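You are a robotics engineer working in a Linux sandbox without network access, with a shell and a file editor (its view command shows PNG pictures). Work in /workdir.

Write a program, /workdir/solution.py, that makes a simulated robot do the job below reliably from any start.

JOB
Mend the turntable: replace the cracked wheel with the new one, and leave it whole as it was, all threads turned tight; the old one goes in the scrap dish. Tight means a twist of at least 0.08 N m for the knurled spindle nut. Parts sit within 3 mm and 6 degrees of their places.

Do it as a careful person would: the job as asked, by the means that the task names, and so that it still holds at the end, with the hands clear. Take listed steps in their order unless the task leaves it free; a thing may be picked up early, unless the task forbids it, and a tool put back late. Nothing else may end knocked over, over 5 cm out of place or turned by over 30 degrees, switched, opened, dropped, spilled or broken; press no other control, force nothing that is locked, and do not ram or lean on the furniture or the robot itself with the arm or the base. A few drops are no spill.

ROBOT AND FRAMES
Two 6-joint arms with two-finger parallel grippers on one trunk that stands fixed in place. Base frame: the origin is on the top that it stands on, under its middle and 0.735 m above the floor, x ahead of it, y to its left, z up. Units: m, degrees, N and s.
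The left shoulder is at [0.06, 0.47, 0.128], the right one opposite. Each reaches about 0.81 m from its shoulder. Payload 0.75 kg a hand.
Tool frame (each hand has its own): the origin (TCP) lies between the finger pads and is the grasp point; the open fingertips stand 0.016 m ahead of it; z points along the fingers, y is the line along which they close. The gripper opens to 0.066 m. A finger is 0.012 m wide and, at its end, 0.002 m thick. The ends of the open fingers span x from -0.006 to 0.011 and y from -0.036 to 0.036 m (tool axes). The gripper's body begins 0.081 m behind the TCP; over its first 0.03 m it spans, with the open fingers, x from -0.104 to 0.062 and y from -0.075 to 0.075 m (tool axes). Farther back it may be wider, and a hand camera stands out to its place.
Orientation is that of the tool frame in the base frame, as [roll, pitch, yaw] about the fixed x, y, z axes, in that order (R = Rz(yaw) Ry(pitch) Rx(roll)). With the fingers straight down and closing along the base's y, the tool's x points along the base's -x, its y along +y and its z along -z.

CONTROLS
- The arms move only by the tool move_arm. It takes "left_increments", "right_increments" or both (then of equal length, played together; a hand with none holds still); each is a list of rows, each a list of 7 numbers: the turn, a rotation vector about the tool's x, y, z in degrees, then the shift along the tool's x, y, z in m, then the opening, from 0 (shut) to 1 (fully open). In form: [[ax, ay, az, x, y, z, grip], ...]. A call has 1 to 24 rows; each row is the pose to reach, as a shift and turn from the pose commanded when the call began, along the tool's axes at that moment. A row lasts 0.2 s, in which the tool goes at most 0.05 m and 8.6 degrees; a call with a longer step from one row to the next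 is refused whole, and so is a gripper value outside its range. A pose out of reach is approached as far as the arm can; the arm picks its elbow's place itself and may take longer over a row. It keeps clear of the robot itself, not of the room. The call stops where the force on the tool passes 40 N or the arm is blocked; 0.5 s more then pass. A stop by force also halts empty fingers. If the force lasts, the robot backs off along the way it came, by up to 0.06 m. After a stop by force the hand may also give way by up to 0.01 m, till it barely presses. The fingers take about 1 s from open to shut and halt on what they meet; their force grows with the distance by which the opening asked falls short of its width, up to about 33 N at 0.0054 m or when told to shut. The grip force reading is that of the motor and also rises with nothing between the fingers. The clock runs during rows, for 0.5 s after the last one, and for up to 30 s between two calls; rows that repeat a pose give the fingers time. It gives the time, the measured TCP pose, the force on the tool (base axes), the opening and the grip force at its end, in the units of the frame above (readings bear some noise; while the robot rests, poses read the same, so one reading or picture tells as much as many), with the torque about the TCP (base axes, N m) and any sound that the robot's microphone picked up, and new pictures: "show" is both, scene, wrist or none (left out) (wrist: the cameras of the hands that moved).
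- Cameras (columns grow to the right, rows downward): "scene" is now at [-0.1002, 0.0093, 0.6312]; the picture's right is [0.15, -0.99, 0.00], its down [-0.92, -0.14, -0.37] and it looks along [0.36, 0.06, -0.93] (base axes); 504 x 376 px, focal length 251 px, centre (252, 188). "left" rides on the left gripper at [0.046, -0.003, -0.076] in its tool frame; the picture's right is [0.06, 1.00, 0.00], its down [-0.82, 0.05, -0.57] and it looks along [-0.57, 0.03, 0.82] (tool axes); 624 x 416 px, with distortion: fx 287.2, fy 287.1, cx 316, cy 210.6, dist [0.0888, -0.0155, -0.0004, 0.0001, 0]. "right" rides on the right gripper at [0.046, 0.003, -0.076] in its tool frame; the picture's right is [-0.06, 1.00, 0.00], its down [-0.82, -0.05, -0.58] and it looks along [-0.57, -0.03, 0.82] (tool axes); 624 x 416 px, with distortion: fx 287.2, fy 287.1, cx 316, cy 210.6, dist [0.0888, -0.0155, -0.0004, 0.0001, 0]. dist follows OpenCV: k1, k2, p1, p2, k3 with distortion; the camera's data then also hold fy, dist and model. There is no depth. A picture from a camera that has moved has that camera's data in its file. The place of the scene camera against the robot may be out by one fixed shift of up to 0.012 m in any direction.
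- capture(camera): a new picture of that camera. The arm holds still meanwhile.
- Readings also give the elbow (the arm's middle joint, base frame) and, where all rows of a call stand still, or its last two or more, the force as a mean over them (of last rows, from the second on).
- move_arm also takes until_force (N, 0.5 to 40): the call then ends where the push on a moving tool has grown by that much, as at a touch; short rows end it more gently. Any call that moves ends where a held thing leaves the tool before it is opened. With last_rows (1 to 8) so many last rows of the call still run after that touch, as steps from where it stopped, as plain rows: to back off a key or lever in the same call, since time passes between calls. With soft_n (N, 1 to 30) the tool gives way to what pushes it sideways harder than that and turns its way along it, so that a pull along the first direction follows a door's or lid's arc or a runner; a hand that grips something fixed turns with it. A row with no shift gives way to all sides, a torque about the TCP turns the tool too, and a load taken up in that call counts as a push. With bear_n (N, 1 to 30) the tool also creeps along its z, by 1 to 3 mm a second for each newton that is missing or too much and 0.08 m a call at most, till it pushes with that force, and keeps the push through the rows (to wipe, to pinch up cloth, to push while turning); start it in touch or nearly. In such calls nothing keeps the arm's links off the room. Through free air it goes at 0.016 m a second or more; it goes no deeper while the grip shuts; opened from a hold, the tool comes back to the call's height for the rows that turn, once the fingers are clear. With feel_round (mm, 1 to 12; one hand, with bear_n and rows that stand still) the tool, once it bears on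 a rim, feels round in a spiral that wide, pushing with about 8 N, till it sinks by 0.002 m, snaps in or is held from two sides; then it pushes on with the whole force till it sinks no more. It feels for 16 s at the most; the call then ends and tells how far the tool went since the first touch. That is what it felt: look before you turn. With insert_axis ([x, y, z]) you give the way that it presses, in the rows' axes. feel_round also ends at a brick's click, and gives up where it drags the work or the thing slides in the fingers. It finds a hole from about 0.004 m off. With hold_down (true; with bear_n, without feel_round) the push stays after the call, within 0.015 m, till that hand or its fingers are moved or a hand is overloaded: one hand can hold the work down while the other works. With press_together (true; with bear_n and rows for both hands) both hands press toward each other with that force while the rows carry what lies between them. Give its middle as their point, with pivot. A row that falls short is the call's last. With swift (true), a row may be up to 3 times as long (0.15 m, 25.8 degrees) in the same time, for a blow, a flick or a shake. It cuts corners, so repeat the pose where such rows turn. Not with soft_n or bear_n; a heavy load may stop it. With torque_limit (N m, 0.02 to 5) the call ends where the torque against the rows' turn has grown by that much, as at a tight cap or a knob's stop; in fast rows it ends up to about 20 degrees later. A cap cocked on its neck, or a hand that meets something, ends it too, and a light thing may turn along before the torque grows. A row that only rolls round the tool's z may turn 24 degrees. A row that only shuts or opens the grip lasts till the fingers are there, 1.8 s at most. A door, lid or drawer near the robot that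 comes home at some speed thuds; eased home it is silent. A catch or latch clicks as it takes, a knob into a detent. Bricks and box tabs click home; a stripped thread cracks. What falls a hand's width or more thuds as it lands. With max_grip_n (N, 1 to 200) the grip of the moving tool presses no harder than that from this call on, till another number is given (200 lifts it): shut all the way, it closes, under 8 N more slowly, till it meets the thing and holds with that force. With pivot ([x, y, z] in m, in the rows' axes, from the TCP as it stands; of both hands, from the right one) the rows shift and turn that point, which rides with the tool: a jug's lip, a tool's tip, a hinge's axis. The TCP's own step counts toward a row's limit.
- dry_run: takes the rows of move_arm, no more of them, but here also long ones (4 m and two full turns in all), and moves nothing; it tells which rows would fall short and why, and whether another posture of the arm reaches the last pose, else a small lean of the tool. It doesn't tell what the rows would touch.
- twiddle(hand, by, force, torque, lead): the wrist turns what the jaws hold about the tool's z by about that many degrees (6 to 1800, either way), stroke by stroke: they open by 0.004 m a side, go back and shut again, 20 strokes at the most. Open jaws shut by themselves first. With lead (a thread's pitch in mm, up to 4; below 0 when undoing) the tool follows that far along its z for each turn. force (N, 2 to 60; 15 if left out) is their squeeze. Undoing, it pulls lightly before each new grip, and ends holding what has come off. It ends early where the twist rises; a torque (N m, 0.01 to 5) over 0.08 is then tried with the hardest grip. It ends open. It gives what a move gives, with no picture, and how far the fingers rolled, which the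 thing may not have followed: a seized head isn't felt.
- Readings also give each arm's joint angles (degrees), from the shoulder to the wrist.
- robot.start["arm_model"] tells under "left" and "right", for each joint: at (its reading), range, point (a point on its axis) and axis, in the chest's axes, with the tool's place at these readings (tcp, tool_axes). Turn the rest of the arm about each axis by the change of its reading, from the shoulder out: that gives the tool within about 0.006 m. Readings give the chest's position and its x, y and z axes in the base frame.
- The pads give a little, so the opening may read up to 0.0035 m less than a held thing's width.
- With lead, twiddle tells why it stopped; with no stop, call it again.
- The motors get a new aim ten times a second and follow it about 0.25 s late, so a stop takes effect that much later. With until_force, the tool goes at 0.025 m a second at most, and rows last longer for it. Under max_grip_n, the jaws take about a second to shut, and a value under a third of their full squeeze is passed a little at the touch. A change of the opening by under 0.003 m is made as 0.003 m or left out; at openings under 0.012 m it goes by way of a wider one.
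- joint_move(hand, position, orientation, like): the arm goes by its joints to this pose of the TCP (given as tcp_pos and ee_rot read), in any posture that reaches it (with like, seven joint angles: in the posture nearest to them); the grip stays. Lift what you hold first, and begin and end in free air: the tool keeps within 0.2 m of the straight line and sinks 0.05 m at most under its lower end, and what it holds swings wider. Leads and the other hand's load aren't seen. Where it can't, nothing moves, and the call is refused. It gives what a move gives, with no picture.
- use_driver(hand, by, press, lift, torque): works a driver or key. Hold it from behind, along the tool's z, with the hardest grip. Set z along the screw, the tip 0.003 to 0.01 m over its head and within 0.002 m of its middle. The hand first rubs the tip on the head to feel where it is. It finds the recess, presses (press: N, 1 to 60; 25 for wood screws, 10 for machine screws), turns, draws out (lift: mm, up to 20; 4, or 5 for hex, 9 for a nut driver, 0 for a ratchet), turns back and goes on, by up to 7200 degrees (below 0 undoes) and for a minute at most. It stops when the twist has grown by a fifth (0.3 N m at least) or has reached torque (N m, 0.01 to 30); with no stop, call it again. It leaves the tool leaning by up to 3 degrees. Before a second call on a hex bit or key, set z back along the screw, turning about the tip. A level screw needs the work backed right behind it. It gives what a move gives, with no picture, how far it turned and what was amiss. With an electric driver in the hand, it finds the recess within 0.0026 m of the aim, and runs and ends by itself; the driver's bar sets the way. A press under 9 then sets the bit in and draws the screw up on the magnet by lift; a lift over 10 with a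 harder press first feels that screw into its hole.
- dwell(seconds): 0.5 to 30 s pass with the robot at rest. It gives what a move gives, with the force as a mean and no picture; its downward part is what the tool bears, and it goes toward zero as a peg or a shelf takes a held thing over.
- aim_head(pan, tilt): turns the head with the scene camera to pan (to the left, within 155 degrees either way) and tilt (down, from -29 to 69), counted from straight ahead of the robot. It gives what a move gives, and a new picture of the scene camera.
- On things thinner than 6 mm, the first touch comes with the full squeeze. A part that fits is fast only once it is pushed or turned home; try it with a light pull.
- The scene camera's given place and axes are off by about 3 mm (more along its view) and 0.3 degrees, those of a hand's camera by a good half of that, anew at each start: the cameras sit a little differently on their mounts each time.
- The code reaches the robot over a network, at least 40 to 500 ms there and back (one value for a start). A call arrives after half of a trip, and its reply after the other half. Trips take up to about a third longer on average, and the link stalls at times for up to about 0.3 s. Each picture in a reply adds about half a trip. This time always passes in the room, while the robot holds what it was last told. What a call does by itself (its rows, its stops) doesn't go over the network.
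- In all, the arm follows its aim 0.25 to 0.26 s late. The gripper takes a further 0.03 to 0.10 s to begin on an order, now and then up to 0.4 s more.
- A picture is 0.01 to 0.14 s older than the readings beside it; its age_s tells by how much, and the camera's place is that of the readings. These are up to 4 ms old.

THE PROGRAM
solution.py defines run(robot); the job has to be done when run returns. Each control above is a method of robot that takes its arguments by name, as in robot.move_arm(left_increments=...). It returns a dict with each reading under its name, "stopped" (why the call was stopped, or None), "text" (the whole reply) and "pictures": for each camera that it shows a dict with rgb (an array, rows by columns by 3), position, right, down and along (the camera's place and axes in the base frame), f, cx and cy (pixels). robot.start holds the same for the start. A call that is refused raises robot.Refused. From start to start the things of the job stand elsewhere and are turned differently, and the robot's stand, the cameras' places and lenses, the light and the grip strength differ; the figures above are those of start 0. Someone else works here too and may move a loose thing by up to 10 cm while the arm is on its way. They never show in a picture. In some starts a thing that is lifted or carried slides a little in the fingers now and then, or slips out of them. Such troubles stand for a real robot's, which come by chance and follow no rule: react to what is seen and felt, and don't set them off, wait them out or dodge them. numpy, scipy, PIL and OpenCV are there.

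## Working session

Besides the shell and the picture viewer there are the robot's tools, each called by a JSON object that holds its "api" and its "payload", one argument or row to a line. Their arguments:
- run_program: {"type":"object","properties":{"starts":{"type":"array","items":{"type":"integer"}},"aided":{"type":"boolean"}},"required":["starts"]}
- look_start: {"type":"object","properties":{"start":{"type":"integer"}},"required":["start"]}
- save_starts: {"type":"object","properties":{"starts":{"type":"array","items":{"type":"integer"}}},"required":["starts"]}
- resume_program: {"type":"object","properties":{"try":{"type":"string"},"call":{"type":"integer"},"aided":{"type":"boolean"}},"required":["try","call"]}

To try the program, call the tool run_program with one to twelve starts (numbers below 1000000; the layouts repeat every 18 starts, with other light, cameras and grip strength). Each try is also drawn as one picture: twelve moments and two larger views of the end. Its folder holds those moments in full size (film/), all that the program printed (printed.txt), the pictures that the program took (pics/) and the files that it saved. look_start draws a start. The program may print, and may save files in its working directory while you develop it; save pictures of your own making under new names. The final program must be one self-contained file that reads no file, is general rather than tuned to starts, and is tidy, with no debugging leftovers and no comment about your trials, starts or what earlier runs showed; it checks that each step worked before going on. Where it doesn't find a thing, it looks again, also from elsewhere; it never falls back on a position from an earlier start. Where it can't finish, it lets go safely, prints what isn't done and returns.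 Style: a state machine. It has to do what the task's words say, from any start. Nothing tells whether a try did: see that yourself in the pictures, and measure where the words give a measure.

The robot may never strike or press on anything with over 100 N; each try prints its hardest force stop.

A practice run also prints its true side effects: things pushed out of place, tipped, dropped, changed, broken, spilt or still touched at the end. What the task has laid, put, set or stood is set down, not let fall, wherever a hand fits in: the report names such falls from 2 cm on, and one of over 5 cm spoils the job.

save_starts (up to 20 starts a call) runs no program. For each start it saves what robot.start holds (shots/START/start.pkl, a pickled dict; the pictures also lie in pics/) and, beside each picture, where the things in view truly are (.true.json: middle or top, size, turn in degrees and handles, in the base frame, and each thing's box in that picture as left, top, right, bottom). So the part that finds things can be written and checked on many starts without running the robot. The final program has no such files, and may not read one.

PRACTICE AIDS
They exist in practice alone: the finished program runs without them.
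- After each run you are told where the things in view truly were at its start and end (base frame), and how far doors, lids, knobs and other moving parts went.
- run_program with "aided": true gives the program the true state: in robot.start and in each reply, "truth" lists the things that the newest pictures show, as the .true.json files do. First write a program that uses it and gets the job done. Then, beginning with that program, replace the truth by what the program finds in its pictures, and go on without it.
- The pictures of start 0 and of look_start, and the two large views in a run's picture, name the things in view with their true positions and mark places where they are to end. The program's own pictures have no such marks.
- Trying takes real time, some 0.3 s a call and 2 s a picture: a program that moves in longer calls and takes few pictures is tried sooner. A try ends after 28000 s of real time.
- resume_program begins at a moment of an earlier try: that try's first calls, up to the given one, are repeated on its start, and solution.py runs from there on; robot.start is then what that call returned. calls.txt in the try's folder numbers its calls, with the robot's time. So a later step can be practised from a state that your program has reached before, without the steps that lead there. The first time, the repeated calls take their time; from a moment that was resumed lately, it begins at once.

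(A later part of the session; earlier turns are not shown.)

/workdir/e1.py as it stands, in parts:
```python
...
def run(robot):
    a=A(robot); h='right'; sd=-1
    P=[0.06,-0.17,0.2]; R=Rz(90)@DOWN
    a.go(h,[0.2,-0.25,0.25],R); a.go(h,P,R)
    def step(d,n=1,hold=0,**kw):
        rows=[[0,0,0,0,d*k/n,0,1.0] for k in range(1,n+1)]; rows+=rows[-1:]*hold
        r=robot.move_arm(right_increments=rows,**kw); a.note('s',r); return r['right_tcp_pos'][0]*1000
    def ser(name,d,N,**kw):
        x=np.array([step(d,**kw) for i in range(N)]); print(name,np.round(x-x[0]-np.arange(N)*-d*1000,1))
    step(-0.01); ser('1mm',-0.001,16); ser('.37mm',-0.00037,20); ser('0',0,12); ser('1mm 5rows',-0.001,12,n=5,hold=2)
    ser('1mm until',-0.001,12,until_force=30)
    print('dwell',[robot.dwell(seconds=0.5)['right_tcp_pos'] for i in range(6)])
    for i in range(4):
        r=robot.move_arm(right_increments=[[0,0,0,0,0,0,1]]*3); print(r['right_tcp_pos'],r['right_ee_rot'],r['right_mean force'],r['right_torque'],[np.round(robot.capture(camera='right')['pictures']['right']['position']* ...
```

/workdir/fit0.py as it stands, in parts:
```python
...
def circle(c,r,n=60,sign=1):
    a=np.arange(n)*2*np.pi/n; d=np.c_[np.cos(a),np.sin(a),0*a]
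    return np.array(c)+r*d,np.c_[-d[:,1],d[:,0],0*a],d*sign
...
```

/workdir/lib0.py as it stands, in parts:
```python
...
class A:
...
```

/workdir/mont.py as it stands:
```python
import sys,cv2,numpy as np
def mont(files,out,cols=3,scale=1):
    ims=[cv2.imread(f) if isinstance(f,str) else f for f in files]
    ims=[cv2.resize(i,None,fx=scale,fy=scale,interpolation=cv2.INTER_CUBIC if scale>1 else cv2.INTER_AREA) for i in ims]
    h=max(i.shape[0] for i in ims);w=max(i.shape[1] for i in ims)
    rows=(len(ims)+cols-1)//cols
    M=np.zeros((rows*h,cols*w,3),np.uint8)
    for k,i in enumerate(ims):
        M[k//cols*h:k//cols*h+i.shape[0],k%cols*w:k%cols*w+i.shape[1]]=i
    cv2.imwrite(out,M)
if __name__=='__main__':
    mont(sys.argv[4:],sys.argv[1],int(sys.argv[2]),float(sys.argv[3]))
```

View /workdir/v/a.png

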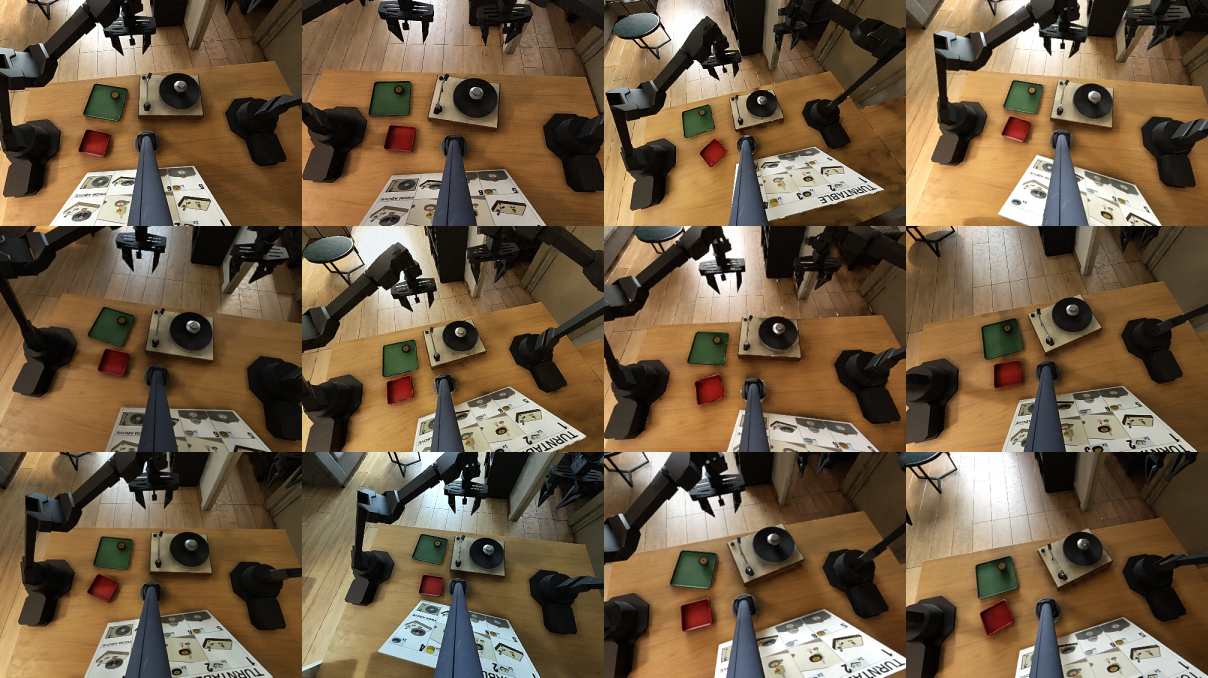

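```bash
mkdir -p /workdir/src && cd /workdir/src && cat > a_core.py <<'E'
import cv2
import numpy as np
from scipy.linalg import block_diag
from scipy.spatial.transform import Rotation

# ---------------------------------------------------------------- poses

DOWN = np.diag([-1.0, 1.0, -1.0])


def turn(vector):
    """Rotation matrix of a rotation vector."""
    return cv2.Rodrigues(np.radians(np.asarray(vector, float)))[0]


def turn_vector(matrix):
    return Rotation.from_matrix(matrix).as_rotvec(degrees=True)


def frame(position, axes=np.eye(3)):
    pose = np.eye(4)
    pose[:3, :3], pose[:3, 3] = axes, position
    return pose


def upright(position, yaw=0.0):
    return frame(position, turn([0, 0, yaw]))


def pointing_down(position, yaw, lean=0.0):
    """Tool pose with the fingers down; with lean they point that much further along the camera's view."""
    return frame(position, turn([0, 0, yaw]) @ turn([0, -lean, 0]) @ DOWN)


def nudge(pose, change):
    """The pose shifted by change[:3] and turned about its own origin by change[3:], both in base axes."""
    return frame(pose[:3, 3] + change[:3], turn(change[3:]) @ pose[:3, :3])


def shifted(pose, x=0.0, y=0.0, z=0.0):
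    return frame(pose[:3, 3] + [x, y, z], pose[:3, :3])


def gap(start, end):
    """The nudge that takes start to end."""
    return np.r_[end[:3, 3] - start[:3, 3], turn_vector(end[:3, :3] @ start[:3, :3].T)]


def carry(pose, points):
    return np.asarray(points, float) @ pose[:3, :3].T + pose[:3, 3]


def yaw_of(pose):
    return np.degrees(np.arctan2(-pose[0, 1], pose[1, 1]))


def length(vector):
    return float(np.linalg.norm(vector))


invert = np.linalg.inv

# ---------------------------------------------------------------- kinematics

LINKS = np.array([[0, 0, 0], [0, 0, 0], [59.55, 0, 300], [0, 0, 200], [0, 0, 100], [0, 0, 104.7]])
JOINT_LOW = np.array([-175, -104, 2, -175, -105, -175])
JOINT_HIGH = np.array([175, 70, 178, 175, 126, 175])


def forward(side, joints):
    """Tool pose and Jacobian (per degree) of the left (side 1) or right (side -1) arm."""
    point, axes = np.array([60.0, 470.0 * side, 128.0]), np.eye(3)
    points, hinges = [], []
    for link, hinge, angle in zip(LINKS, np.array([[0, 0, -side], [0, 1, 0]])[[0, 1, 1, 0, 1, 0]], joints):
        point = point + axes @ link
        points.append(point)
        hinges.append(axes @ hinge)
        axes = axes @ turn(hinge * angle)
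    tcp = point + 95 * axes[:, 2]
    hinges = np.array(hinges)
    return frame(tcp, axes), np.vstack([np.radians(np.cross(hinges, tcp - points)).T, hinges.T])


def inverse(side, pose, joints):
    """The joint angles near the given ones that bring the tool to the pose, or as near as it gets."""
    joints = np.array(joints, float)
    weight = np.array([1, 1, 1, 3, 3, 3.0])
    for _ in range(60):
        now, jacobian = forward(side, joints)
        jacobian = jacobian * weight[:, None]
        step = np.linalg.solve(jacobian.T @ jacobian + 1e-3 * np.eye(6), jacobian.T @ (weight * gap(now, pose)))
        size = np.abs(step).max()
        joints += step * min(1, 20 / (size + 1e-9))
        if size < 1e-3:
            break
    return joints

E
cat > b_vision.py <<'E'
# ---------------------------------------------------------------- seeing

LIGHT, YELLOW, RED, GREEN = range(4)


class Shape:
    """The edges of a thing in its own frame, and the upright cylinders that may hide them."""

    def __init__(self):
        self.points, self.along, self.rising = np.zeros((3, 0, 3))
        self.channel = np.zeros(0, int)
        self.solids = []

    def add(self, points, along, rising, channel):
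        self.points = np.vstack([self.points, points])
        self.along = np.vstack([self.along, np.broadcast_to(along, points.shape)])
        self.rising = np.vstack([self.rising, np.broadcast_to(rising, points.shape)])
        self.channel = np.r_[self.channel, np.broadcast_to(channel, len(points))]
        return self

    def ring(self, radius, z, inward, channel=LIGHT, count=40, centre=(0, 0)):
        """A level circle, across which the channel rises inward (1) or outward (-1)."""
        angle = np.linspace(0, 2 * np.pi, count, endpoint=False)
        out = np.c_[np.cos(angle), np.sin(angle), 0 * angle]
        return self.add([*centre, z] + radius * out, np.cross([0, 0, 1], out), -inward * out, channel)

    def line(self, start, end, rising, channel=LIGHT, count=30):
        start, span = np.array(start, float), np.subtract(end, start)
        share = (np.arange(count)[:, None] + 0.5) / count
        return self.add(start + share * span, span / length(span), np.array(rising, float), channel)

    def rectangle(self, x0, x1, y0, y1, z, inward, channel=LIGHT, count=30):
        for x, sign in ((x0, inward), (x1, -inward)):
            self.line([x, y0, z], [x, y1, z], [sign, 0, 0], channel, count)
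        for y, sign in ((y0, inward), (y1, -inward)):
            self.line([x0, y, z], [x1, y, z], [0, sign, 0], channel, count)
        return self

    def solid(self, radius, bottom, top, centre=(0, 0)):
        self.solids.append((*centre, radius, bottom, top))
        return self

    def join(self, other, at=(0, 0, 0)):
        x, y, z = at
        self.solids += [(a + x, b + y, r, low + z, high + z) for a, b, r, low, high in other.solids]
        return self.add(other.points + at, other.along, other.rising, other.channel)

    def covers(self, points, eye, margin=0.0):
        """Which of the points (in this shape's frame) its solids hide from the eye."""
        hidden = np.zeros(len(points), bool)
        ray = eye - points
        for x, y, radius, bottom, top in self.solids:
            ends = np.clip((np.array([[bottom], [top - 0.6]]) - points[:, 2]) / (ray[:, 2] + 1e-9), 0, 1)
            first, last = ends.min(0), ends.max(0)
            offset = points[:, :2] - [x, y]
            share = np.clip(-(offset * ray[:, :2]).sum(1) / ((ray[:, :2] ** 2).sum(1) + 1e-9), first, last)
            miss = np.linalg.norm(offset + share[:, None] * ray[:, :2], axis=1)
            hidden |= (miss < radius + margin) & (last > first)
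        return hidden


# Corners of a finger in the tool frame, with y counted from its gripping face.
FINGER = np.array([[8.2, 0.14, 15.84], [-1.7, -0.19, 14.96], [-22.1, 5.56, -40], [14.8, 17.96, -20]])


def finger_shape(opening):
    shape = Shape()
    for side in (-1, 1):
        a, b, c, d = (FINGER + [0, opening / 2, 0]) * [1, side, 1]
        shape.line(a + 0.15 * (b - a), a + 0.85 * (b - a), [0, -side, 0], count=8)
        shape.line(b + 0.05 * (c - b), c, [0, -side, 0], count=25)
        shape.line(a + 0.05 * (d - a), a + 0.8 * (d - a), [1, 0, 1], count=20)
    return shape


def behind_fingers(points, opening, eye, margin=0.025):
    """Which of the points the fingers hide from the eye (all in the tool frame)."""
    def slopes(p):
        return np.c_[eye[0] - p[:, 0], p[:, 1] - eye[1]] / np.maximum(p[:, 2] - eye[2], 0.1)[:, None]

    down, across = slopes(points).T
    hidden = np.zeros(len(points), bool)
    for side in (-1, 1):
        a, b, c, d = (FINGER + [0, opening / 2, 0]) * [1, side, 1]
        edge = slopes(np.array([a, b, c, c + 0.4 * (c - b), d])) * [1, side]
        hidden |= ((side * across > np.interp(down, edge[:4, 0], edge[:4, 1]) - margin)
                   & (down > np.interp(side * across, edge[[0, 4], 1], edge[[0, 4], 0]) - margin))
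    return hidden


def camera_pose(picture):
    axes = np.array([picture["right"], picture["down"], picture["along"]]).T
    return frame(1000 * np.array(picture["position"]), Rotation.from_matrix(axes).as_matrix())


class View:
    """A picture with the pose of what carries its camera (tool) and the camera's mount on that."""

    def __init__(self, picture, tool, mount=np.eye(4), opening=None, load=None):
        self.picture, self.tool, self.mount, self.opening, self.load = picture, tool, mount, opening, load
        rgb = picture["rgb"].astype(np.float32)
        red, green, blue = np.moveaxis(rgb, 2, 0)
        total = rgb.sum(2) / 3 + 12
        self.size = np.array(rgb.shape[1::-1])
        self.channels = [green + 10,
                         np.maximum(np.minimum(red, 1.25 * green) - blue, 0) + 0.35 * total,
                         np.maximum(red - 1.6 * green, 0) + 0.15 * total,
                         np.maximum(green - np.maximum(red, blue), 0) + 0.15 * total]

    def project(self, points, thing, tool=None):
        """Pixels of points given in the frame of a thing."""
        seen = carry(invert((self.tool if tool is None else tool) @ self.mount) @ thing, points)
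        flat = seen[..., :2] / np.maximum(seen[..., 2:], 1.0)
        spread = np.minimum((flat ** 2).sum(-1, keepdims=True), 2.5)
        k1, k2 = self.picture.get("dist", (0, 0))[:2]
        focal = [self.picture["f"], self.picture.get("fy", self.picture["f"])]
        return flat * (1 + k1 * spread + k2 * spread ** 2) * focal + [self.picture["cx"], self.picture["cy"]]

    def shows(self, points, thing, tool=None):
        """Which of the points lie in the picture, clear of the fingers and of what they hold."""
        tool = self.tool if tool is None else tool
        pixels = self.project(points, thing, tool)
        clear = ((pixels > 3) & (pixels < self.size - 4)).all(1)
        in_tool, eye = carry(invert(tool) @ thing, points), self.mount[:3, 3]
        if self.opening is not None:
            clear &= ~behind_fingers(in_tool, self.opening, eye)
        if self.load is not None:
            shape, held = self.load
            clear &= ~shape.covers(carry(invert(held), in_tool), carry(invert(held), eye), margin=3)
        return clear

    def eye(self, thing, tool=None):
        return (invert(thing) @ (self.tool if tool is None else tool) @ self.mount)[:3, 3]

    def sample(self, pixels, channel):
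        """Values at pixels (points, any, 2), each point's in its own channel."""
        values = np.zeros(pixels.shape[:2], np.float32)
        for index in np.unique(channel):
            at = pixels[channel == index].astype(np.float32)
            values[channel == index] = cv2.remap(self.channels[index], at, None, cv2.INTER_LINEAR,
                                                 borderMode=cv2.BORDER_REPLICATE)
        return values

    def scan(self, shape, thing, radius, step):
        """Slide the shape about on its level; return the best pose and its score (up to 1)."""
        grid = np.arange(-(radius // step), radius // step + 1) * step
        shifts = np.array([[x, y, 0] for x in grid for y in grid if np.hypot(x, y) <= radius], float)
        keep = ~shape.covers(shape.points, self.eye(thing), margin=1)
        points = carry(thing, shape.points[keep])[:, None] + shifts
        across = (step * shape.rising[keep] @ thing[:3, :3].T)[:, None]
        high, low = (self.sample(self.project(points + side, np.eye(4)), shape.channel[keep])
                     for side in (across, -across))
        shown = self.shows(points.reshape(-1, 3), np.eye(4)).reshape(high.shape)
        scores = (np.tanh(5 * (high - low) / (high + low)) * shown).sum(0) / np.maximum(shown.sum(0), 0.6 * len(high))
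        best = scores.argmax()
        return shifted(thing, *shifts[best]), float(scores[best])

    def edges(self, shape, thing, tool, reach):
        """Seek each visible edge point within reach pixels across its edge."""
        keep = self.shows(shape.points, thing, tool) & ~shape.covers(shape.points, self.eye(thing, tool), margin=1)
        points, channel = shape.points[keep], shape.channel[keep]
        pixels = self.project(points, thing, tool)
        along = self.project(points + 0.1 * shape.along[keep], thing, tool) - pixels
        along /= np.linalg.norm(along, axis=1, keepdims=True) + 1e-12
        normal = along[:, ::-1] * [1, -1]
        rising = self.project(points + 0.1 * shape.rising[keep], thing, tool) - pixels
        normal *= np.sign((rising * normal).sum(1, keepdims=True))
        steps = np.arange(-reach - 1.5, reach + 1.6, 0.5)
        line = pixels[:, None] + steps[:, None] * normal[:, None]
        values = sum(self.sample(line + k * along[:, None], channel) for k in (-1, 0, 1)) / 3
        slope, steps = values[:, 4:] - values[:, :-4], steps[2:-2]
        contrast = slope / (values[:, 4:] + values[:, :-4])
        peak = np.zeros(slope.shape, bool)
        peak[:, 1:-1] = (slope[:, 1:-1] >= slope[:, :-2]) & (slope[:, 1:-1] > slope[:, 2:])
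        best = np.where(peak, contrast * np.exp(-0.6 * (steps / reach) ** 2), 0).argmax(1).clip(1, len(steps) - 2)
        row = np.arange(len(best))
        before, top, after = slope[row, best - 1], slope[row, best], slope[row, best + 1]
        offset = steps[best] + 0.25 * (before - after) / np.minimum(before - 2 * top + after, -1e-6)
        found = peak[row, best] & (contrast[row, best] > 0.06)
        return points[found], (pixels + offset[:, None] * normal)[found], normal[found], len(points)

    def fit(self, shape, thing, prior, reaches, start=None):
        """Nudges of the tool and the thing (12 numbers) that lay the shape on its edges in the picture.

        Returns them, their covariance and the share of the visible edge points that agree."""
        change = np.zeros(12) if start is None else np.array(start, float)
        belief = invert(prior)
        known, share = belief, 0.0

        def poses(x):
            return nudge(thing, x[6:]), nudge(self.tool, x[:6])

        for reach in reaches:
            points, pixels, normal, visible = self.edges(shape, *poses(change), reach)
            if len(points) < 8:
                return change, prior, 0.0

            def misses(x):
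                return ((self.project(points, *poses(x)) - pixels) * normal).sum(1)

            miss = misses(change)
            jacobian = np.array([misses(change + 0.01 * unit) - miss for unit in np.eye(12)]).T / 0.01
            step = np.zeros(12)
            for width in (0.5, 0.3, 0.2, 0.15, 0.15):
                weight = 4 / (1 + ((miss + jacobian @ step) / max(width * reach, 0.4)) ** 2) ** 2
                known = belief + jacobian.T @ (weight[:, None] * jacobian)
                step = -np.linalg.solve(known, jacobian.T @ (weight * miss) + belief @ change)
            change = change + step
            share = (np.abs(misses(change)) < 0.7).sum() / max(visible, 0.25 * len(shape.points))
        return change, invert(known), share


def spread(*sigmas):
    return np.diag(np.square(sigmas, dtype=float))


FIXED = spread(*[1e-3] * 6)


def fit_mount(picture, tool, opening):
    """The camera's true place on its hand, from where the fingers show in its picture."""
    mount = invert(tool) @ camera_pose(picture)
    prior = block_diag(spread(1.7, 1.7, 1.7, 0.18, 0.18, 0.18), FIXED)
    change, _, share = View(picture, mount).fit(finger_shape(opening), np.eye(4), prior, (22, 14, 8, 4, 2))
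    return nudge(mount, change[:6]), share

E
cat > /workdir/dv.py <<'E'
"""offline helpers"""
import sys,pickle,json,glob
exec(''.join(open(f).read() for f in sorted(glob.glob('/workdir/src/[a-y]_*.py'))))
from mont import mont
np.set_printoptions(precision=2,suppress=True,linewidth=200)
def readpose(r,h): return frame(1000*np.array(r[h+'_tcp_pos']),Rotation.from_euler('xyz',r[h+'_ee_rot'],degrees=True).as_matrix())
def overlay(view,shape,thing,tool=None,gamma=0.7,scale=1,crop=None):
    im=(255*(view.picture['rgb'][...,::-1]/255.)**gamma).astype(np.uint8)
    k=view.shows(shape.points,thing,tool)&~shape.covers(shape.points,view.eye(thing,tool),margin=1)
    uv=view.project(shape.points[k],thing,tool)
    if crop:
        c=view.project(shape.points.mean(0),thing,tool); im=cv2.getRectSubPix(im,(crop,crop),tuple(np.round(c)+0.5*(1-crop%2))); uv=uv-(np.round(c)+0.5*(1-crop%2)-(crop-1)/2)
    im=cv2.resize(im,None,fx=scale,fy=scale,interpolation=cv2.INTER_CUBIC)
    for u in (uv+.5)*scale-.5: cv2.circle(im,tuple(np.int32(np.round(u*16))),14,(0,0,255),-1,cv2.LINE_AA,4)
    return im
E
cd /workdir && cat > t5.py <<'E'
from dv import *
import time
def deck(weight=True):
    s=Shape().rectangle(-99,169,-99,99,51.5,1,count=40).ring(84,87.5,-1,count=120).solid(88,60,87.5)
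    if weight: s.ring(26,116.7,1).solid(26,100,116.7).solid(15,116,134)
    return s
for s in range(18):
    st=pickle.load(open(f'shots/{s}/start.pkl','rb'))
    tr={t['name']:t for t in json.load(open(glob.glob(f'shots/{s}/pics/*scene*.true.json')[0]))['things']}
    o=[]
    for h in('left','right'):
        T=readpose(st,h); m,sh=fit_mount(st['pictures'][h],T,st[h+'_grip_width']*1000); o+=[np.round(gap(invert(T)@camera_pose(st['pictures'][h]),m)[:3],1),round(sh,2)]
    t=time.time(); p=st['pictures']['scene']; v=View(p,camera_pose(p))
    disc=Shape().ring(85,87,-1,count=30).ring(26,117,1,count=10)
    P,sc=v.scan(disc,upright([200,-100,0]),300,6)
    best=max((v.scan(Shape().rectangle(-99,169,-99,99,51.5,1,count=12).solid(88,60,87.5),upright(P[:3,3],y),4,4) for y in range(0,360,3)),key=lambda a:a[1])
    P=upright(P[:3,3],yaw_of(best[0]))
    x,C,sh=v.fit(deck(),P,block_diag(spread(.1,.1,7,.3,.3,.3),spread(10,10,.1,.01,.01,4)),(5,3,2))
    P=nudge(P,x[6:])
    print(s,*o,'%.2f %.2f %.2f'%(sc,best[1],sh),P[:2,3]-1000*np.array(tr['platter']['centre'][:2]),'%.1f'%(yaw_of(P)-tr['turntable']['yaw']),'%.1f'%x[2],'%.2fs'%(time.time()-t))
E
python3 t5.py
```

```text
0 [-0.7  1.7  1.3] 0.94 [-0.4  0.3 -3.3] 0.98 0.99 0.81 0.84 [-2.83  2.35] -0.4 -8.2 0.22s
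1 [-0.4  1.6 -2.4] 0.98 [-0.4  2.2 -3.8] 0.99 0.92 0.79 0.86 [-3.09  0.79] 0.1 -4.6 0.18s
2 [1.  0.4 0.4] 0.92 [-3.3 -2.7  1.7] 1.0 0.99 0.87 0.74 [-1.37  5.99] 0.1 -3.3 0.19s
3 [0.7 0.5 0.4] 0.9 [-0.2  0.4  1.3] 0.92 0.97 0.67 0.91 [-3.93  4.35] 0.1 -10.1 0.18s
4 [1.4 0.7 1. ] 0.89 [-2.8 -0.3  6.1] 0.56 0.93 0.68 0.87 [1.29 1.2 ] -0.1 -8.0 0.18s
5 [2.  1.8 0.8] 0.92 [ 0.9 -1.1 -2.2] 0.97 0.93 0.73 0.82 [-0.35  2.05] 0.6 -4.3 0.18s
6 [ 2.3  1.1 -0.5] 0.94 [-0.7  1.2 -1.5] 0.94 0.99 0.64 0.94 [-4.52  1.95] -0.5 -11.2 0.17s
7 [ 0.1  1.4 -1.5] 0.99 [ 1.8  1.1 -2. ] 1.0 0.99 0.80 0.90 [-3.46  3.96] -0.3 -6.3 0.18s
8 [-1.7  1.9  2.2] 0.99 [-1.4 -0.8 -0.7] 0.96 0.99 0.69 0.90 [-0.37 -1.25] -0.2 -10.7 0.19s
9 [1.2 0.3 0. ] 0.99 [ 0.4  2.4 -3.6] 0.95 0.97 0.71 0.82 [-5.22  4.94] -0.1 -6.8 0.18s
10 [2.2 1.  1.6] 0.94 [-1.7  1.8  0.4] 0.98 0.97 0.44 0.84 [-3.89  2.17] 0.4 -14.6 0.18s
11 [0.4 3.6 4.3] 0.93 [-0.3  0.9  0. ] 0.95 0.99 0.77 0.79 [-5.93  7.04] 0.5 -9.1 0.17s
12 [-0.8  0.9  0.7] 1.0 [ 0.7  1.  -0.9] 0.95 0.98 0.49 0.86 [-5.13  2.48] 0.2 -13.0 0.17s
13 [ 2.3  0.7 -1.4] 1.0 [-0.2  0.7 -0.1] 0.97 0.98 0.69 0.83 [-4.74  4.59] -0.2 -11.1 0.18s
14 [0.8 1.9 2. ] 0.99 [-0.9  0.9 -1.1] 1.0 0.93 0.65 0.83 [ 1.84 -0.87] -0.4 -12.1 0.17s
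15 [0.8 1.3 1.3] 1.0 [-2.3  2.8  0.3] 1.0 0.96 0.61 0.89 [-2.57  6.89] -0.3 -9.9 0.19s
16 [ 0.9  0.8 -1. ] 0.92 [ 1.9  1.1 -1.8] 0.92 0.93 0.56 0.84 [-6.25  3.42] 0.4 -13.3 0.17s
17 [-0.   0.2 -1.6] 0.92 [-2.6 -0.4  3.7] 0.94 0.95 0.85 0.78 [-5.1   7.48] 0.8 -5.5 0.18s
```

```bash
cd /workdir/src && cat > c_arm.py <<'E'
# ---------------------------------------------------------------- moving

FULL_OPENING = 66.0


class Trouble(Exception):
    """A step did not work out."""


class Arm:
    """One arm, steered by the best estimate of where its tool truly is.

    Its joints stick: each trails its aim by one angle when it moves up and by another when it moves down.
    These lags are learnt on the way and added to the aims."""

    def __init__(self, robot, name):
        self.robot, self.name, self.side = robot, name, 1 if name == "left" else -1
        self.offsets = np.zeros(6)
        self.local = np.zeros(6)
        self.lags = np.array([[-0.05, 0.05, -0.1, -0.3, -0.4, -0.05], [0.17, 1.7, 0.95, 0.2, 0.35, 0.15]])
        self.opening, self.squeeze = FULL_OPENING, 200
        self.read(robot.start)
        self.aim = self.joints.copy()
        self.load = None
        self.mount, self.mount_share = None, -1.0
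        self.learn_mount(robot.start["pictures"][name])

    def read(self, reply):
        axes = Rotation.from_euler("xyz", reply[self.name + "_ee_rot"], degrees=True).as_matrix()
        self.reading = frame(1000 * np.array(reply[self.name + "_tcp_pos"]), axes)
        self.joints = inverse(self.side, self.reading, np.delete(reply[self.name + "_joint angles"], 2))
        self.width = 1000 * reply[self.name + "_grip_width"]
        self.force = np.array(reply[self.name + "_ft_force"])
        self.torque = np.array(reply[self.name + "_torque"])

    @property
    def pose(self):
        return nudge(forward(self.side, self.joints + self.offsets)[0], self.local)

    def joints_for(self, pose, near):
        return inverse(self.side, nudge(pose, -self.local), near + self.offsets) - self.offsets

    def learn_mount(self, picture):
        mount, share = fit_mount(picture, self.reading, self.width)
        if share > self.mount_share:
            self.mount, self.mount_share = mount, share

    def view(self):
        picture = self.robot.capture(camera=self.name)["pictures"][self.name]
        if self.mount_share < 0.9 and self.width > FULL_OPENING - 1:
            self.learn_mount(picture)
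        return View(picture, self.pose, self.mount, self.width, self.load)

    def play(self, aims, **options):
        """Run through joint aims; return why the robot stopped early, if it did."""
        for first in range(0, len(aims), 24):
            part = aims[first:first + 24]
            origin = invert(forward(self.side, self.aim)[0])
            steps = [origin @ forward(self.side, aim)[0] for aim in part]
            rows = [[*turn_vector(step[:3, :3]), *step[:3, 3] / 1000, self.opening / FULL_OPENING] for step in steps]
            reply = self.robot.move_arm(**{self.name + "_increments": np.round(rows, 6).tolist()},
                                        max_grip_n=self.squeeze, **options)
            self.read(reply)
            self.aim = part[-1]
            if reply["stopped"]:
                self.aim = self.joints.copy()
                return reply["stopped"]
        return None

    def aims_along(self, path):
        """Aims for a path of joint angles, and the way each joint last moves on it (1, -1 or 0)."""
        aims, before, ways = [], self.joints, np.zeros(6)
        for joints in path:
            moving = np.abs(joints - before) > 0.025
            ways = np.where(moving, np.sign(joints - before), ways)
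            before = np.where(moving, joints, before)
            aims.append(joints - self.lags.mean(0) + ways * (self.lags[1] - self.lags[0]) / 2)
        return aims, ways

    def learn_lags(self, ways, travel):
        lag = self.joints - self.aim
        expected = np.where(ways > 0, self.lags[0], self.lags[1])
        surprise = np.where((ways != 0) & (np.abs(travel) > 0.05), lag - expected, lag - lag.clip(*self.lags))
        self.lags += surprise * np.where(np.abs(surprise) > 0.25, 0.8, 0.4)

    def move(self, *goals, step=25.0, free=True, **options):
        """Go straight through the poses, easing in and out.  Not free: the tool may meet something."""
        poses, path = [self.pose, *goals], [self.joints]
        for start, end in zip(poses, poses[1:]):
            change = gap(start, end)
            count = int(np.ceil(1.4 * max(length(change[:3]) / step, length(change[3:]) / 6.5, 0.1)))
            for share in np.arange(1, count + 1) / count:
                eased = share - 0.4 * np.sin(2 * np.pi * share) / (2 * np.pi)
                path.append(self.joints_for(nudge(start, eased * change), path[-1]))
        aims, ways = self.aims_along(path[1:])
        stopped = self.play(aims, **options)
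        if stopped:
            raise Trouble(f"the {self.name} arm was stopped: {stopped}")
        if free:
            self.learn_lags(ways, self.joints - path[0])

    def settle(self, goal, within=0.5, height=1.0, tries=10):
        """Go to the pose and correct until the readings agree with it."""
        for _ in range(tries):
            miss = gap(self.pose, goal)
            if length(miss[:2]) < within and abs(miss[2]) < height and length(miss[3:]) < 0.6:
                return
            self.move(goal)

    def grip(self, opening, squeeze=None):
        """Set the fingers while the joints rest in the middle of their slack."""
        self.opening, self.squeeze = opening, squeeze or self.squeeze
        self.play([self.joints - self.lags.mean(0)])

    def roll(self, angle, rise=0.0, step=20.0, **options):
        """Turn the wrist clockwise as seen from above, while the tool rises; return why it stopped early."""
        count = int(np.ceil(abs(angle) / step))
        lifted = self.joints_for(shifted(self.pose, z=rise), self.joints) - self.joints
        spin = np.array([0, 0, 0, 0, 0, -self.side * angle])
        ways = self.aims_along([self.joints + lifted + spin])[0][0] - (self.joints + lifted + spin)
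        aims = [self.joints + ways + (lifted + spin) * k / count for k in range(1, count + 1)]
        for first in range(0, count, 8):
            stopped = self.play(aims[first:first + 8], **options)
            if stopped:
                return stopped
        return None


class Survey:
    """Joint offsets of both arms and the turntable's place, refined with every picture (a Kalman filter)."""

    LOCAL = spread(0.8, 0.8, 0.8, 0.25, 0.25, 0.25)

    def __init__(self, arms):
        self.slots = {arm.name: slice(6 * k, 6 * k + 6) for k, arm in enumerate(arms)}
        self.arms = arms
        self.deck = None
        self.doubt = spread(*[2.0] * 12, *[1e-3] * 6)

    def place_deck(self, pose, sigma, yaw_sigma):
        self.deck = pose
        self.doubt = block_diag(self.doubt[:12, :12], spread(sigma, sigma, 0.05, 0.01, 0.01, yaw_sigma))

    def fit(self, arm, view, shape, thing=None, doubt=None, reaches=(8, 4, 2), start=None, least=0.5):
        """Fit a thing (or the turntable, without one) in a hand's picture; return its pose, or None."""
        seen = np.zeros((12, 18))
        seen[:6, self.slots[arm.name]] = forward(arm.side, arm.joints + arm.offsets)[1]
        if thing is None:
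            seen[6:, 12:], doubt = np.eye(6), FIXED
        prior = seen @ self.doubt @ seen.T + block_diag(self.LOCAL, doubt)
        place = self.deck if thing is None else thing
        change, covariance, share = view.fit(shape, place, prior, reaches, start)
        self.last = (view, shape, nudge(place, change[6:]), nudge(view.tool, change[:6]), share, change)
        if share < least:
            return None
        gain = self.doubt @ seen.T @ invert(prior)
        step = gain @ change
        self.doubt -= gain @ (prior - covariance) @ gain.T
        self.doubt[:12, :12] += 0.03 ** 2 * np.eye(12)
        for each in self.arms:
            each.offsets = each.offsets + step[self.slots[each.name]]
        self.deck = nudge(self.deck, step[12:])
        view.tool = nudge(view.tool, change[:6])
        arm.local = gap(forward(arm.side, arm.joints + arm.offsets)[0], view.tool)
        return self.deck if thing is None else nudge(thing, change[6:])

E
cd /workdir && cat > devlib.py <<'E'

# ======== development only
import pickle, base64, sys, traceback
np.set_printoptions(precision=2,suppress=True,linewidth=200)
class Spy:
    def __init__(s,robot,n0=0): s.r=robot; s.start=robot.start; s.Refused=robot.Refused; s.n=n0; s.last=robot.start; s.log=[]
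    def __getattr__(s,k):
        if k.startswith('__'): raise AttributeError(k)
        f=getattr(s.r,k)
        def g(**kw):
            r=f(**kw); s.n+=1; s.last={**s.last,**r}; return r
        return g
    def __reduce__(s): return (int,(0,))
def true(robot,*names):
    for t in robot.last.get('truth') or []:
        if any(n in t['name'] for n in names) and 'centre' in t: print('   TRUE',t['name'],t['centre'],t['size'],'yaw',t['yaw'],'tilt',t['tilt'],t['foot_top_z'])
def say(arm,tag='',goal=None):
    T=arm.pose
    print('#%d %.0fs'%(arm.robot.n,arm.robot.last['time_s']),tag,arm.name[0],'p',T[:3,3],'yaw %.1f'%yaw_of(T),'z',np.degrees(T[:2,2]),'w %.1f'%arm.width,'F',arm.force,'Tz',arm.torque[2],*(['miss',gap(goal,T)[:3]] if goal is not None else []))
VIEWS=[]
def keep(view,tag=''):
    VIEWS.append((tag,view.picture,view.tool.copy(),view.mount,view.opening))
def dumpviews(): pickle.dump(VIEWS,open('views.pkl','wb'))
def stash(obj,robot):
    pickle.dump((obj,robot.n),open('state%03d.pkl'%robot.n,'wb')); print('stash',robot.n)
E
cat > build.py <<'E'
import sys,glob,base64
src=''.join(open(f).read() for f in sorted(glob.glob('src/[a-y]_*.py')))
if len(sys.argv)>1:
    src+=open('devlib.py').read()
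    src+='STATE=%r\n'%(base64.b64encode(open(sys.argv[2],'rb').read()) if len(sys.argv)>2 else None)
    src+=open(sys.argv[1]).read()
open('solution.py','w').write(src)
E
cat > e2.py <<'E'
def deck_shape(weight=True):
    s=Shape().rectangle(-99,169,-99,99,51.5,1,count=40).ring(84,87.5,-1,count=120).solid(88,60,87.5)
    if weight: s.ring(26,116.7,1).solid(26,100,116.7).solid(15,116,134)
    else: s.ring(19,100,1).solid(11.5,100,112).ring(10.9,112,1,YELLOW)
    return s
def run(robot):
    robot=Spy(robot)
    R,L=Arm(robot,'right'),Arm(robot,'left'); S=Survey([R,L])
    p=robot.start['pictures']['scene']; v=View(p,camera_pose(p))
    disc=Shape().ring(85,87,-1,count=30).ring(26,117,1,count=10)
    P,sc=v.scan(disc,upright([200,-100,0]),300,6)
    best=max((v.scan(Shape().rectangle(-99,169,-99,99,51.5,1,count=12).solid(88,60,87.5),upright(P[:3,3],y),4,4) for y in range(0,360,3)),key=lambda a:a[1])
    P=upright(P[:3,3],yaw_of(best[0]))
    x,C,sh=v.fit(deck_shape(),P,block_diag(spread(.1,.1,7,.3,.3,.3),spread(10,10,.1,.01,.01,4)),(5,3,2))
    S.place_deck(nudge(P,x[6:]),6,1)
    def over(z,yaw=90,dx=0,dy=0): return pointing_down(S.deck[:3,3]+[dx,dy,z],yaw)
    def look(w=True,reaches=(8,4,2),scan=False):
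        v=R.view(); start=None
        if scan:
            T,sc=v.scan(disc,S.deck,60,4); start=np.r_[-gap(S.deck,T)[:3],np.zeros(9)]; print('scan',sc,start[:3])
        ok=S.fit(R,v,deck_shape(w),reaches=reaches,start=start); keep(v)
        print('  look',ok is not None,'%.2f'%S.last[4],S.last[5][:6],'off',R.offsets,'loc',R.local,'deck',S.deck[:2,3],'%.1f'%yaw_of(S.deck))
    R.move(over(230,dy=-30)); say(R); look(reaches=(24,16,10,5,2),scan=True)
    R.move(over(200,45,dx=-20)); say(R); look(reaches=(16,8,4,2))
    R.move(over(200,135)); say(R); look(reaches=(16,8,4,2))
    R.move(over(165)); say(R,'',over(165)); look()
    g=over(158,dy=3); R.settle(g); say(R,'',g); print(R.lags)
    g=over(134,dy=3); R.move(g); say(R,'',g); R.settle(g); say(R,'',g)
    R.grip(0); say(R,'grip',g); keep(R.view(),'held')
    R.move(over(160,dy=3)); say(R); true(robot,'weight'); keep(R.view(),'held')
    R.move(pointing_down([0,-280,160],90),pointing_down([0,-280,45],90)); say(R); true(robot,'weight')
    for z in(38,36,34,32,30):
        R.move(pointing_down([0,-280,z],90),free=False); say(R,z)
    R.grip(66); say(R); keep(R.view(),'set');true(robot,'weight')
    R.move(pointing_down([0,-280,70],90)); keep(R.view(),'set'); R.move(pointing_down([0,-280,160],90),over(150)); look(False)
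    g=over(125); R.settle(g); say(R,'',g); look(False)
    stash((R,L,S),robot); dumpviews()
E
sed -i 's/        self.last = (view, shape, nudge(place, change\[6:\]), nudge(view.tool, change\[:6\]), share, change)/        self.last = (None, None, nudge(place, change[6:]), nudge(view.tool, change[:6]), share, change)/' src/c_arm.py
python3 build.py e2.py
```

```text
(no output)
```

{"api": "run_program", "payload": {
  "starts": [0],
  "aided": true
}}

```text
start 0: the program crashed; ended at 40 s after 28 calls; force stops 1, the hardest at 42 N; side effects: turntable weight is still touched; picture: runs/013_start0/film.png
truly, at the start (base frame, m): turntable middle [0.194, -0.124, 0.054], turned 102.0 degrees; new wheel middle [0.25, 0.163, 0.017], turned 80.0 degrees; platter middle [0.201, -0.158, 0.08], turned 102.0 degrees; record weight middle [0.201, -0.158, 0.117], turned 102.0 degrees; turntable scrap top [0.0, 0.194, 0.004], turned 73.0 degrees; spares tray middle [0.222, 0.203, 0.006], turned 80.0 degrees
truly, at the end (base frame, m): turntable middle [0.194, -0.124, 0.054], turned 102.0 degrees; new wheel middle [0.25, 0.163, 0.017], turned 80.0 degrees; platter middle [0.201, -0.158, 0.08], turned 102.0 degrees; record weight middle [-0.002, -0.28, 0.017], turned 101.0 degrees; knurled spindle nut middle [0.201, -0.158, 0.106], turned 102.0 degrees; turntable scrap top [0.0, 0.194, 0.004], turned 73.0 degrees; turntable leaflet middle [-0.192, -0.088, 0.133], turned 93.0 degrees; spares tray middle [0.222, 0.203, 0.006], turned 80.0 degrees
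68 -0.05 -0.05  0.37] off [ 0.37 -0.25  0.27  1.81 -1.2   0.1 ] loc [ 0.73 -0.5  -0.14 -0.06  0.02 -0.03] deck [ 200.48 -155.47] 101.9
#7 16s  r p [ 203.21 -154.62  164.26] yaw 90.1 z [0.56 0.06] w 65.9 F [1.7 4.  7. ] Tz -0.02 miss [ 2.73  0.86 -0.74]
  look True 0.95 [ 0.05  0.8  -0.85  0.14  0.04 -0.3 ] off [ 0.37 -0.1   0.14  1.84 -1.25  0.18] loc [ 0.53 -0.52 -0.69  0.05  0.04 -0.24] deck [ 200.8 -154.6] 101.9
#11 20s  r p [ 200.64 -151.16  157.95] yaw 89.9 z [0.02 0.09] w 65.9 F [-0.4  0.7  0.5] Tz -0.03 miss [-0.16  0.45 -0.05]
[[ 0.18 -0.28 -0.24 -1.13 -0.6   0.32]
 [ 0.4   1.37  0.81 -0.63  0.15  0.52]]
#12 21s  r p [ 201.07 -152.21  135.28] yaw 89.7 z [0.06 0.27] w 65.9 F [0.7 2.9 7. ] Tz -0.02 miss [ 0.27 -0.61  1.28]
#18 27s  r p [ 200.57 -151.72  133.18] yaw 89.8 z [-0.14  0.07] w 65.9 F [4.7 8.7 2.7] Tz 0.01 miss [-0.23 -0.12 -0.82]
#19 28s grip r p [ 199.45 -152.43  136.08] yaw 89.8 z [-0.15  0.17] w 29.0 F [-2.5 -6.1  1.2] Tz -0.01 miss [-1.35 -0.82  2.08]
#21 30s  r p [ 200.62 -151.56  158.4 ] yaw 90.4 z [-0.06 -0.4 ] w 28.8 F [ -0.5   0.  -10.7] Tz -0.04
   TRUE record weight [0.201, -0.157, 0.14] [0.052, 0.052, 0.034] yaw 101.0 tilt 1 [0.122, 0.157]
#23 35s  r p [  -0.41 -280.32   43.85] yaw 89.5 z [ 0.12 -0.03] w 29.0 F [-1.6  0.9  7. ] Tz -0.03
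   TRUE record weight [-0.003, -0.282, 0.025] [0.052, 0.052, 0.034] yaw 100.0 tilt 0 [0.007, 0.042]
#24 36s 38 r p [   0.93 -279.11   36.67] yaw 89.8 z [ 0.07 -0.09] w 29.0 F [-3.7  1.7  6.1] Tz -0.07
#25 37s 36 r p [   0.76 -279.29   36.4 ] yaw 90.0 z [-0.13  0.12] w 28.8 F [-3.8 11.3 -0.1] Tz 0.02
#26 38s 34 r p [   0.75 -279.13   36.39] yaw 90.1 z [0.07 0.31] w 28.8 F [ 0.2  0.  20.5] Tz 0.03
#27 39s 32 r p [   0.65 -278.84   36.3 ] yaw 90.4 z [0.07 0.42] w 28.8 F [ 2.  -7.7 26.5] Tz 0.1
Traceback (most recent call last):
  File "solution.py", line 548, in run
    R.move(pointing_down([0,-280,z],90),free=False); say(R,z)
    ~~~~~~^^^^^^^^^^^^^^^^^^^^^^^^^^^^^^^^^^^^^^^^^
  File "solution.py", line 421, in move
    raise Trouble(f"the {self.name} arm was stopped: {stopped}")
<run_path>.Trouble: the right arm was stopped: stopped in row 1 (right hand): the force on the tool passed its limit at 42 N (the readings are from after the stop); the commanded pose is now the measured one
```

```bash
cd /workdir && head -12 runs/013_start0/printed.txt | cut -c1-220; cat > t6.py <<'E'
from dv import *
rows=[]
for run in('010_start0','011_start0','011_start6','009_start0','007_start0'):
    try: L=pickle.load(open(f'runs/{run}/log.pkl','rb'))
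    except Exception as e: print(run,e); continue
    E=[];Tq=[];Q=[]
    for tag,r,cmd in L:
        if 'right_tcp_pos' not in r or r.get('stopped'): continue
        q=inverse(-1,readpose(r,'right'),np.delete(r['right_joint angles'],2)); qc=inverse(-1,frame(cmd['right'][0]*1000,cmd['right'][1]),q)
        J=forward(-1,q)[1]; J=np.vstack([np.degrees(J[:3])/1000,J[3:]])
        E.append(q-qc); Tq.append(J.T@np.r_[r['right_ft_force'],r['right_torque']]);Q.append(q)
    E=np.array(E);Tq=np.array(Tq)
    print(run,len(E))
    for j in range(6):
        a=np.polyfit(E[:,j],Tq[:,j],1); print('   j',j,'k Nm/deg %.3f'%a[0],'zero at %.2f'%(-a[1]/a[0]),'res deg %.2f'%(np.std(Tq[:,j]-np.polyval(a,E[:,j]))/abs(a[0])),'tau 5/95',np.percentile(Tq[:,j],[5,95]))
E
python3 t6.py
```

```text
#1 5s  r p [ 199.1 -184.8  233.8] yaw 89.7 z [0.7 0.5] w 65.9 F [ -4.5 -10.5  -5.2] Tz -0.04
scan 0.9968895090037379 [-12.  12.  -0.]
  look True 0.92 [-7.24  6.75  0.15  1.96  1.03  0.23] off [ 0.6  -0.29  0.27  1.76 -1.27  0.37] loc [ 0.03  0.06 -0.19  0.04 -0.01  0.01] deck [ 200.01 -155.35] 101.7
#3 8s  r p [ 180.96 -156.6   199.72] yaw 45.5 z [ 0.56 -0.09] w 65.9 F [0.9 1.  6.2] Tz -0.01
  look True 0.80 [ 0.18  0.04 -0.82 -0.12  0.16 -0.38] off [ 0.55 -0.16  0.21  1.83 -1.24  0.5 ] loc [ 0.09 -0.17 -0.54 -0.01  0.05 -0.18] deck [ 200.06 -154.82] 101.8
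#5 13s  r p [ 197.92 -154.64  200.7 ] yaw 134.9 z [-0.37 -0.02] w 65.9 F [ -5.3 -13.   -6.6] Tz -0.06
  look True 0.97 [ 1.52 -1.23  0.68 -0.05 -0.05  0.37] off [ 0.37 -0.25  0.27  1.81 -1.2   0.1 ] loc [ 0.73 -0.5  -0.14 -0.06  0.02 -0.03] deck [ 200.48 -155.47] 101.9
#7 16s  r p [ 203.21 -154.62  164.26] yaw 90.1 z [0.56 0.06] w 65.9 F [1.7 4.  7. ] Tz -0.02 miss [ 2.73  0.86 -0.74]
  look True 0.95 [ 0.05  0.8  -0.85  0.14  0.04 -0.3 ] off [ 0.37 -0.1   0.14  1.84 -1.25  0.18] loc [ 0.53 -0.52 -0.69  0.05  0.04 -0.24] deck [ 200.8 -154.6] 101.9
#11 20s  r p [ 200.64 -151.16  157.95] yaw 89.9 z [0.02 0.09] w 65.9 F [-0.4  0.7  0.5] Tz -0.03 miss [-0.16  0.45 -0.05]
[[ 0.18 -0.28 -0.24 -1.13 -0.6   0.32]
 [ 0.4   1.37  0.81 -0.63  0.15  0.52]]
010_start0 18
   j 0 k Nm/deg 0.045 zero at 1.22 res deg 2.93 tau 5/95 [-0.31  0.13]
   j 1 k Nm/deg 0.812 zero at 0.63 res deg 0.65 tau 5/95 [-1.2   0.36]
   j 2 k Nm/deg 5.113 zero at 0.11 res deg 0.16 tau 5/95 [-0.99  2.49]
   j 3 k Nm/deg 0.131 zero at -0.83 res deg 0.92 tau 5/95 [-0.23  0.19]
   j 4 k Nm/deg -5.792 zero at 0.07 res deg 0.09 tau 5/95 [-0.35  1.37]
   j 5 k Nm/deg 0.061 zero at 0.49 res deg 0.33 tau 5/95 [-0.02  0.04]
011_start0 [Errno 2] No such file or directory: 'runs/011_start0/log.pkl'
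011_start6 [Errno 2] No such file or directory: 'runs/011_start6/log.pkl'
009_start0 46
   j 0 k Nm/deg 0.708 zero at -0.31 res deg 0.63 tau 5/95 [-0.44  0.46]
   j 1 k Nm/deg -0.062 zero at -8.85 res deg 16.99 tau 5/95 [-2.    1.02]
   j 2 k Nm/deg 5.376 zero at 0.20 res deg 0.21 tau 5/95 [-3.16  1.55]
   j 3 k Nm/deg 0.335 zero at 0.22 res deg 0.50 tau 5/95 [-0.19  0.19]
   j 4 k Nm/deg 0.534 zero at 0.71 res deg 1.03 tau 5/95 [-1.23  0.27]
   j 5 k Nm/deg 0.000 zero at -31.77 res deg 330.43 tau 5/95 [-0.06  0.05]
007_start0 19
   j 0 k Nm/deg -0.034 zero at -1.52 res deg 7.77 tau 5/95 [-0.64  0.46]
   j 1 k Nm/deg 0.476 zero at 1.47 res deg 3.22 tau 5/95 [-2.36  1.74]
   j 2 k Nm/deg -0.536 zero at -1.67 res deg 6.68 tau 5/95 [-4.59  5.39]
   j 3 k Nm/deg -0.000 zero at -177.52 res deg 785.26 tau 5/95 [-0.49  0.26]
   j 4 k Nm/deg 0.184 zero at -0.12 res deg 7.95 tau 5/95 [-2.36  2.66]
   j 5 k Nm/deg 0.000 zero at -46.70 res deg 149.08 tau 5/95 [-0.04  0.09]
```

```bash
cd /workdir && python3 - <<'E'
import re
s=open('src/c_arm.py').read()
s=s.replace('''    def play(self, aims, **options):''','''    def swing(self, pose):
        """Go to a pose by the joints, which also tells exactly what the arm is aiming at."""
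        bearing = np.degrees(np.arctan2(470 * self.side - pose[1, 3], pose[0, 3] - 60))
        near = np.array([self.side * bearing, 0, 80, 0, 100, -self.side * yaw_of(pose) - bearing * self.side])
        self.aim = self.joints_for(pose, near)
        goal = forward(self.side, self.aim)[0]
        self.read(self.robot.joint_move(
            hand=self.name, position=(goal[:3, 3] / 1000).tolist(), like=np.insert(self.aim, 2, 0).tolist(),
            orientation=Rotation.from_matrix(goal[:3, :3]).as_euler("xyz", degrees=True).tolist()))

    def play(self, aims, **options):''')
open('src/c_arm.py','w').write(s)
E
python3 - <<'E'
import os; os.chdir('/workdir')
import sys; sys.path.insert(0,'.')
from dv import *
for sd in(1,-1):
    q=np.array([30,0,80,0,100,10.]); T=forward(sd,q)[0]; print(sd,T[:3,3],yaw_of(T))
    q=np.array([30,0,80,0,100,20.]); T=forward(sd,q)[0]; print(sd,T[:3,3],yaw_of(T))
E
```

```text
1 [367.43 292.5  280.39] -19.999999999999996
1 [367.43 292.5  280.39] -9.999999999999996
-1 [ 367.43 -292.5   280.39] 19.999999999999996
-1 [ 367.43 -292.5   280.39] 9.999999999999996
```

```bash
cd /workdir && python3 - <<'E'
s=open('src/c_arm.py').read()
s=s.replace('''        bearing = np.degrees(np.arctan2(470 * self.side - pose[1, 3], pose[0, 3] - 60))
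        near = np.array([self.side * bearing, 0, 80, 0, 100, -self.side * yaw_of(pose) - bearing * self.side])
        self.aim = self.joints_for(pose, near)
''','''        self.aim = self.joints_for(pose, self.posture(pose))
''').replace('''    def learn_mount(''','''    def posture(self, pose):
        """Rough joint angles of the working posture (elbow up, fingers down) at a pose."""
        bearing = np.degrees(np.arctan2(470 - self.side * pose[1, 3], pose[0, 3] - 60))
        return np.array([bearing, 0, 80, 0, 100, (bearing + self.side * yaw_of(pose) + 180) % 360 - 180])

    def learn_mount(''')
open('src/c_arm.py','w').write(s)
E
cat > e3.py <<'E'
def run(robot):
    robot=Spy(robot); rng=np.random.default_rng(1); out=[]
    R,L=Arm(robot,'right'),Arm(robot,'left')
    L.swing(pointing_down([300,400,250],-90))
    for A,places in((R,[([200,-150,200],90),([250,-60,180],90),([20,-270,80],90),([270,-470,80],0),([200,-20,180],90)]),(L,[([240,200,80],-90),([60,180,100],-90),([230,20,190],-90)])):
        A.swing(pointing_down([280,A.side*350,250],-90*A.side))
        for p,y in places:
            A.move(pointing_down([p[0],p[1],220],y))
            for k in range(10):
                q0=A.joints.copy()
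                A.move(pointing_down(np.array(p)+rng.uniform(-1,1,3)*(12 if k<6 else 2),y+rng.uniform(-3,3)))
                out.append((A.side,q0,A.joints.copy(),A.aim.copy(),A.force,A.torque,k,A.lags.copy()))
            A.move(pointing_down([p[0],p[1],220],y))
        A.move(pointing_down([280,A.side*350,250],-90*A.side))
        print(A.name,A.lags)
    pickle.dump(out,open('lag.pkl','wb'))
E
python3 build.py e3.py
```

```text
(no output)
```

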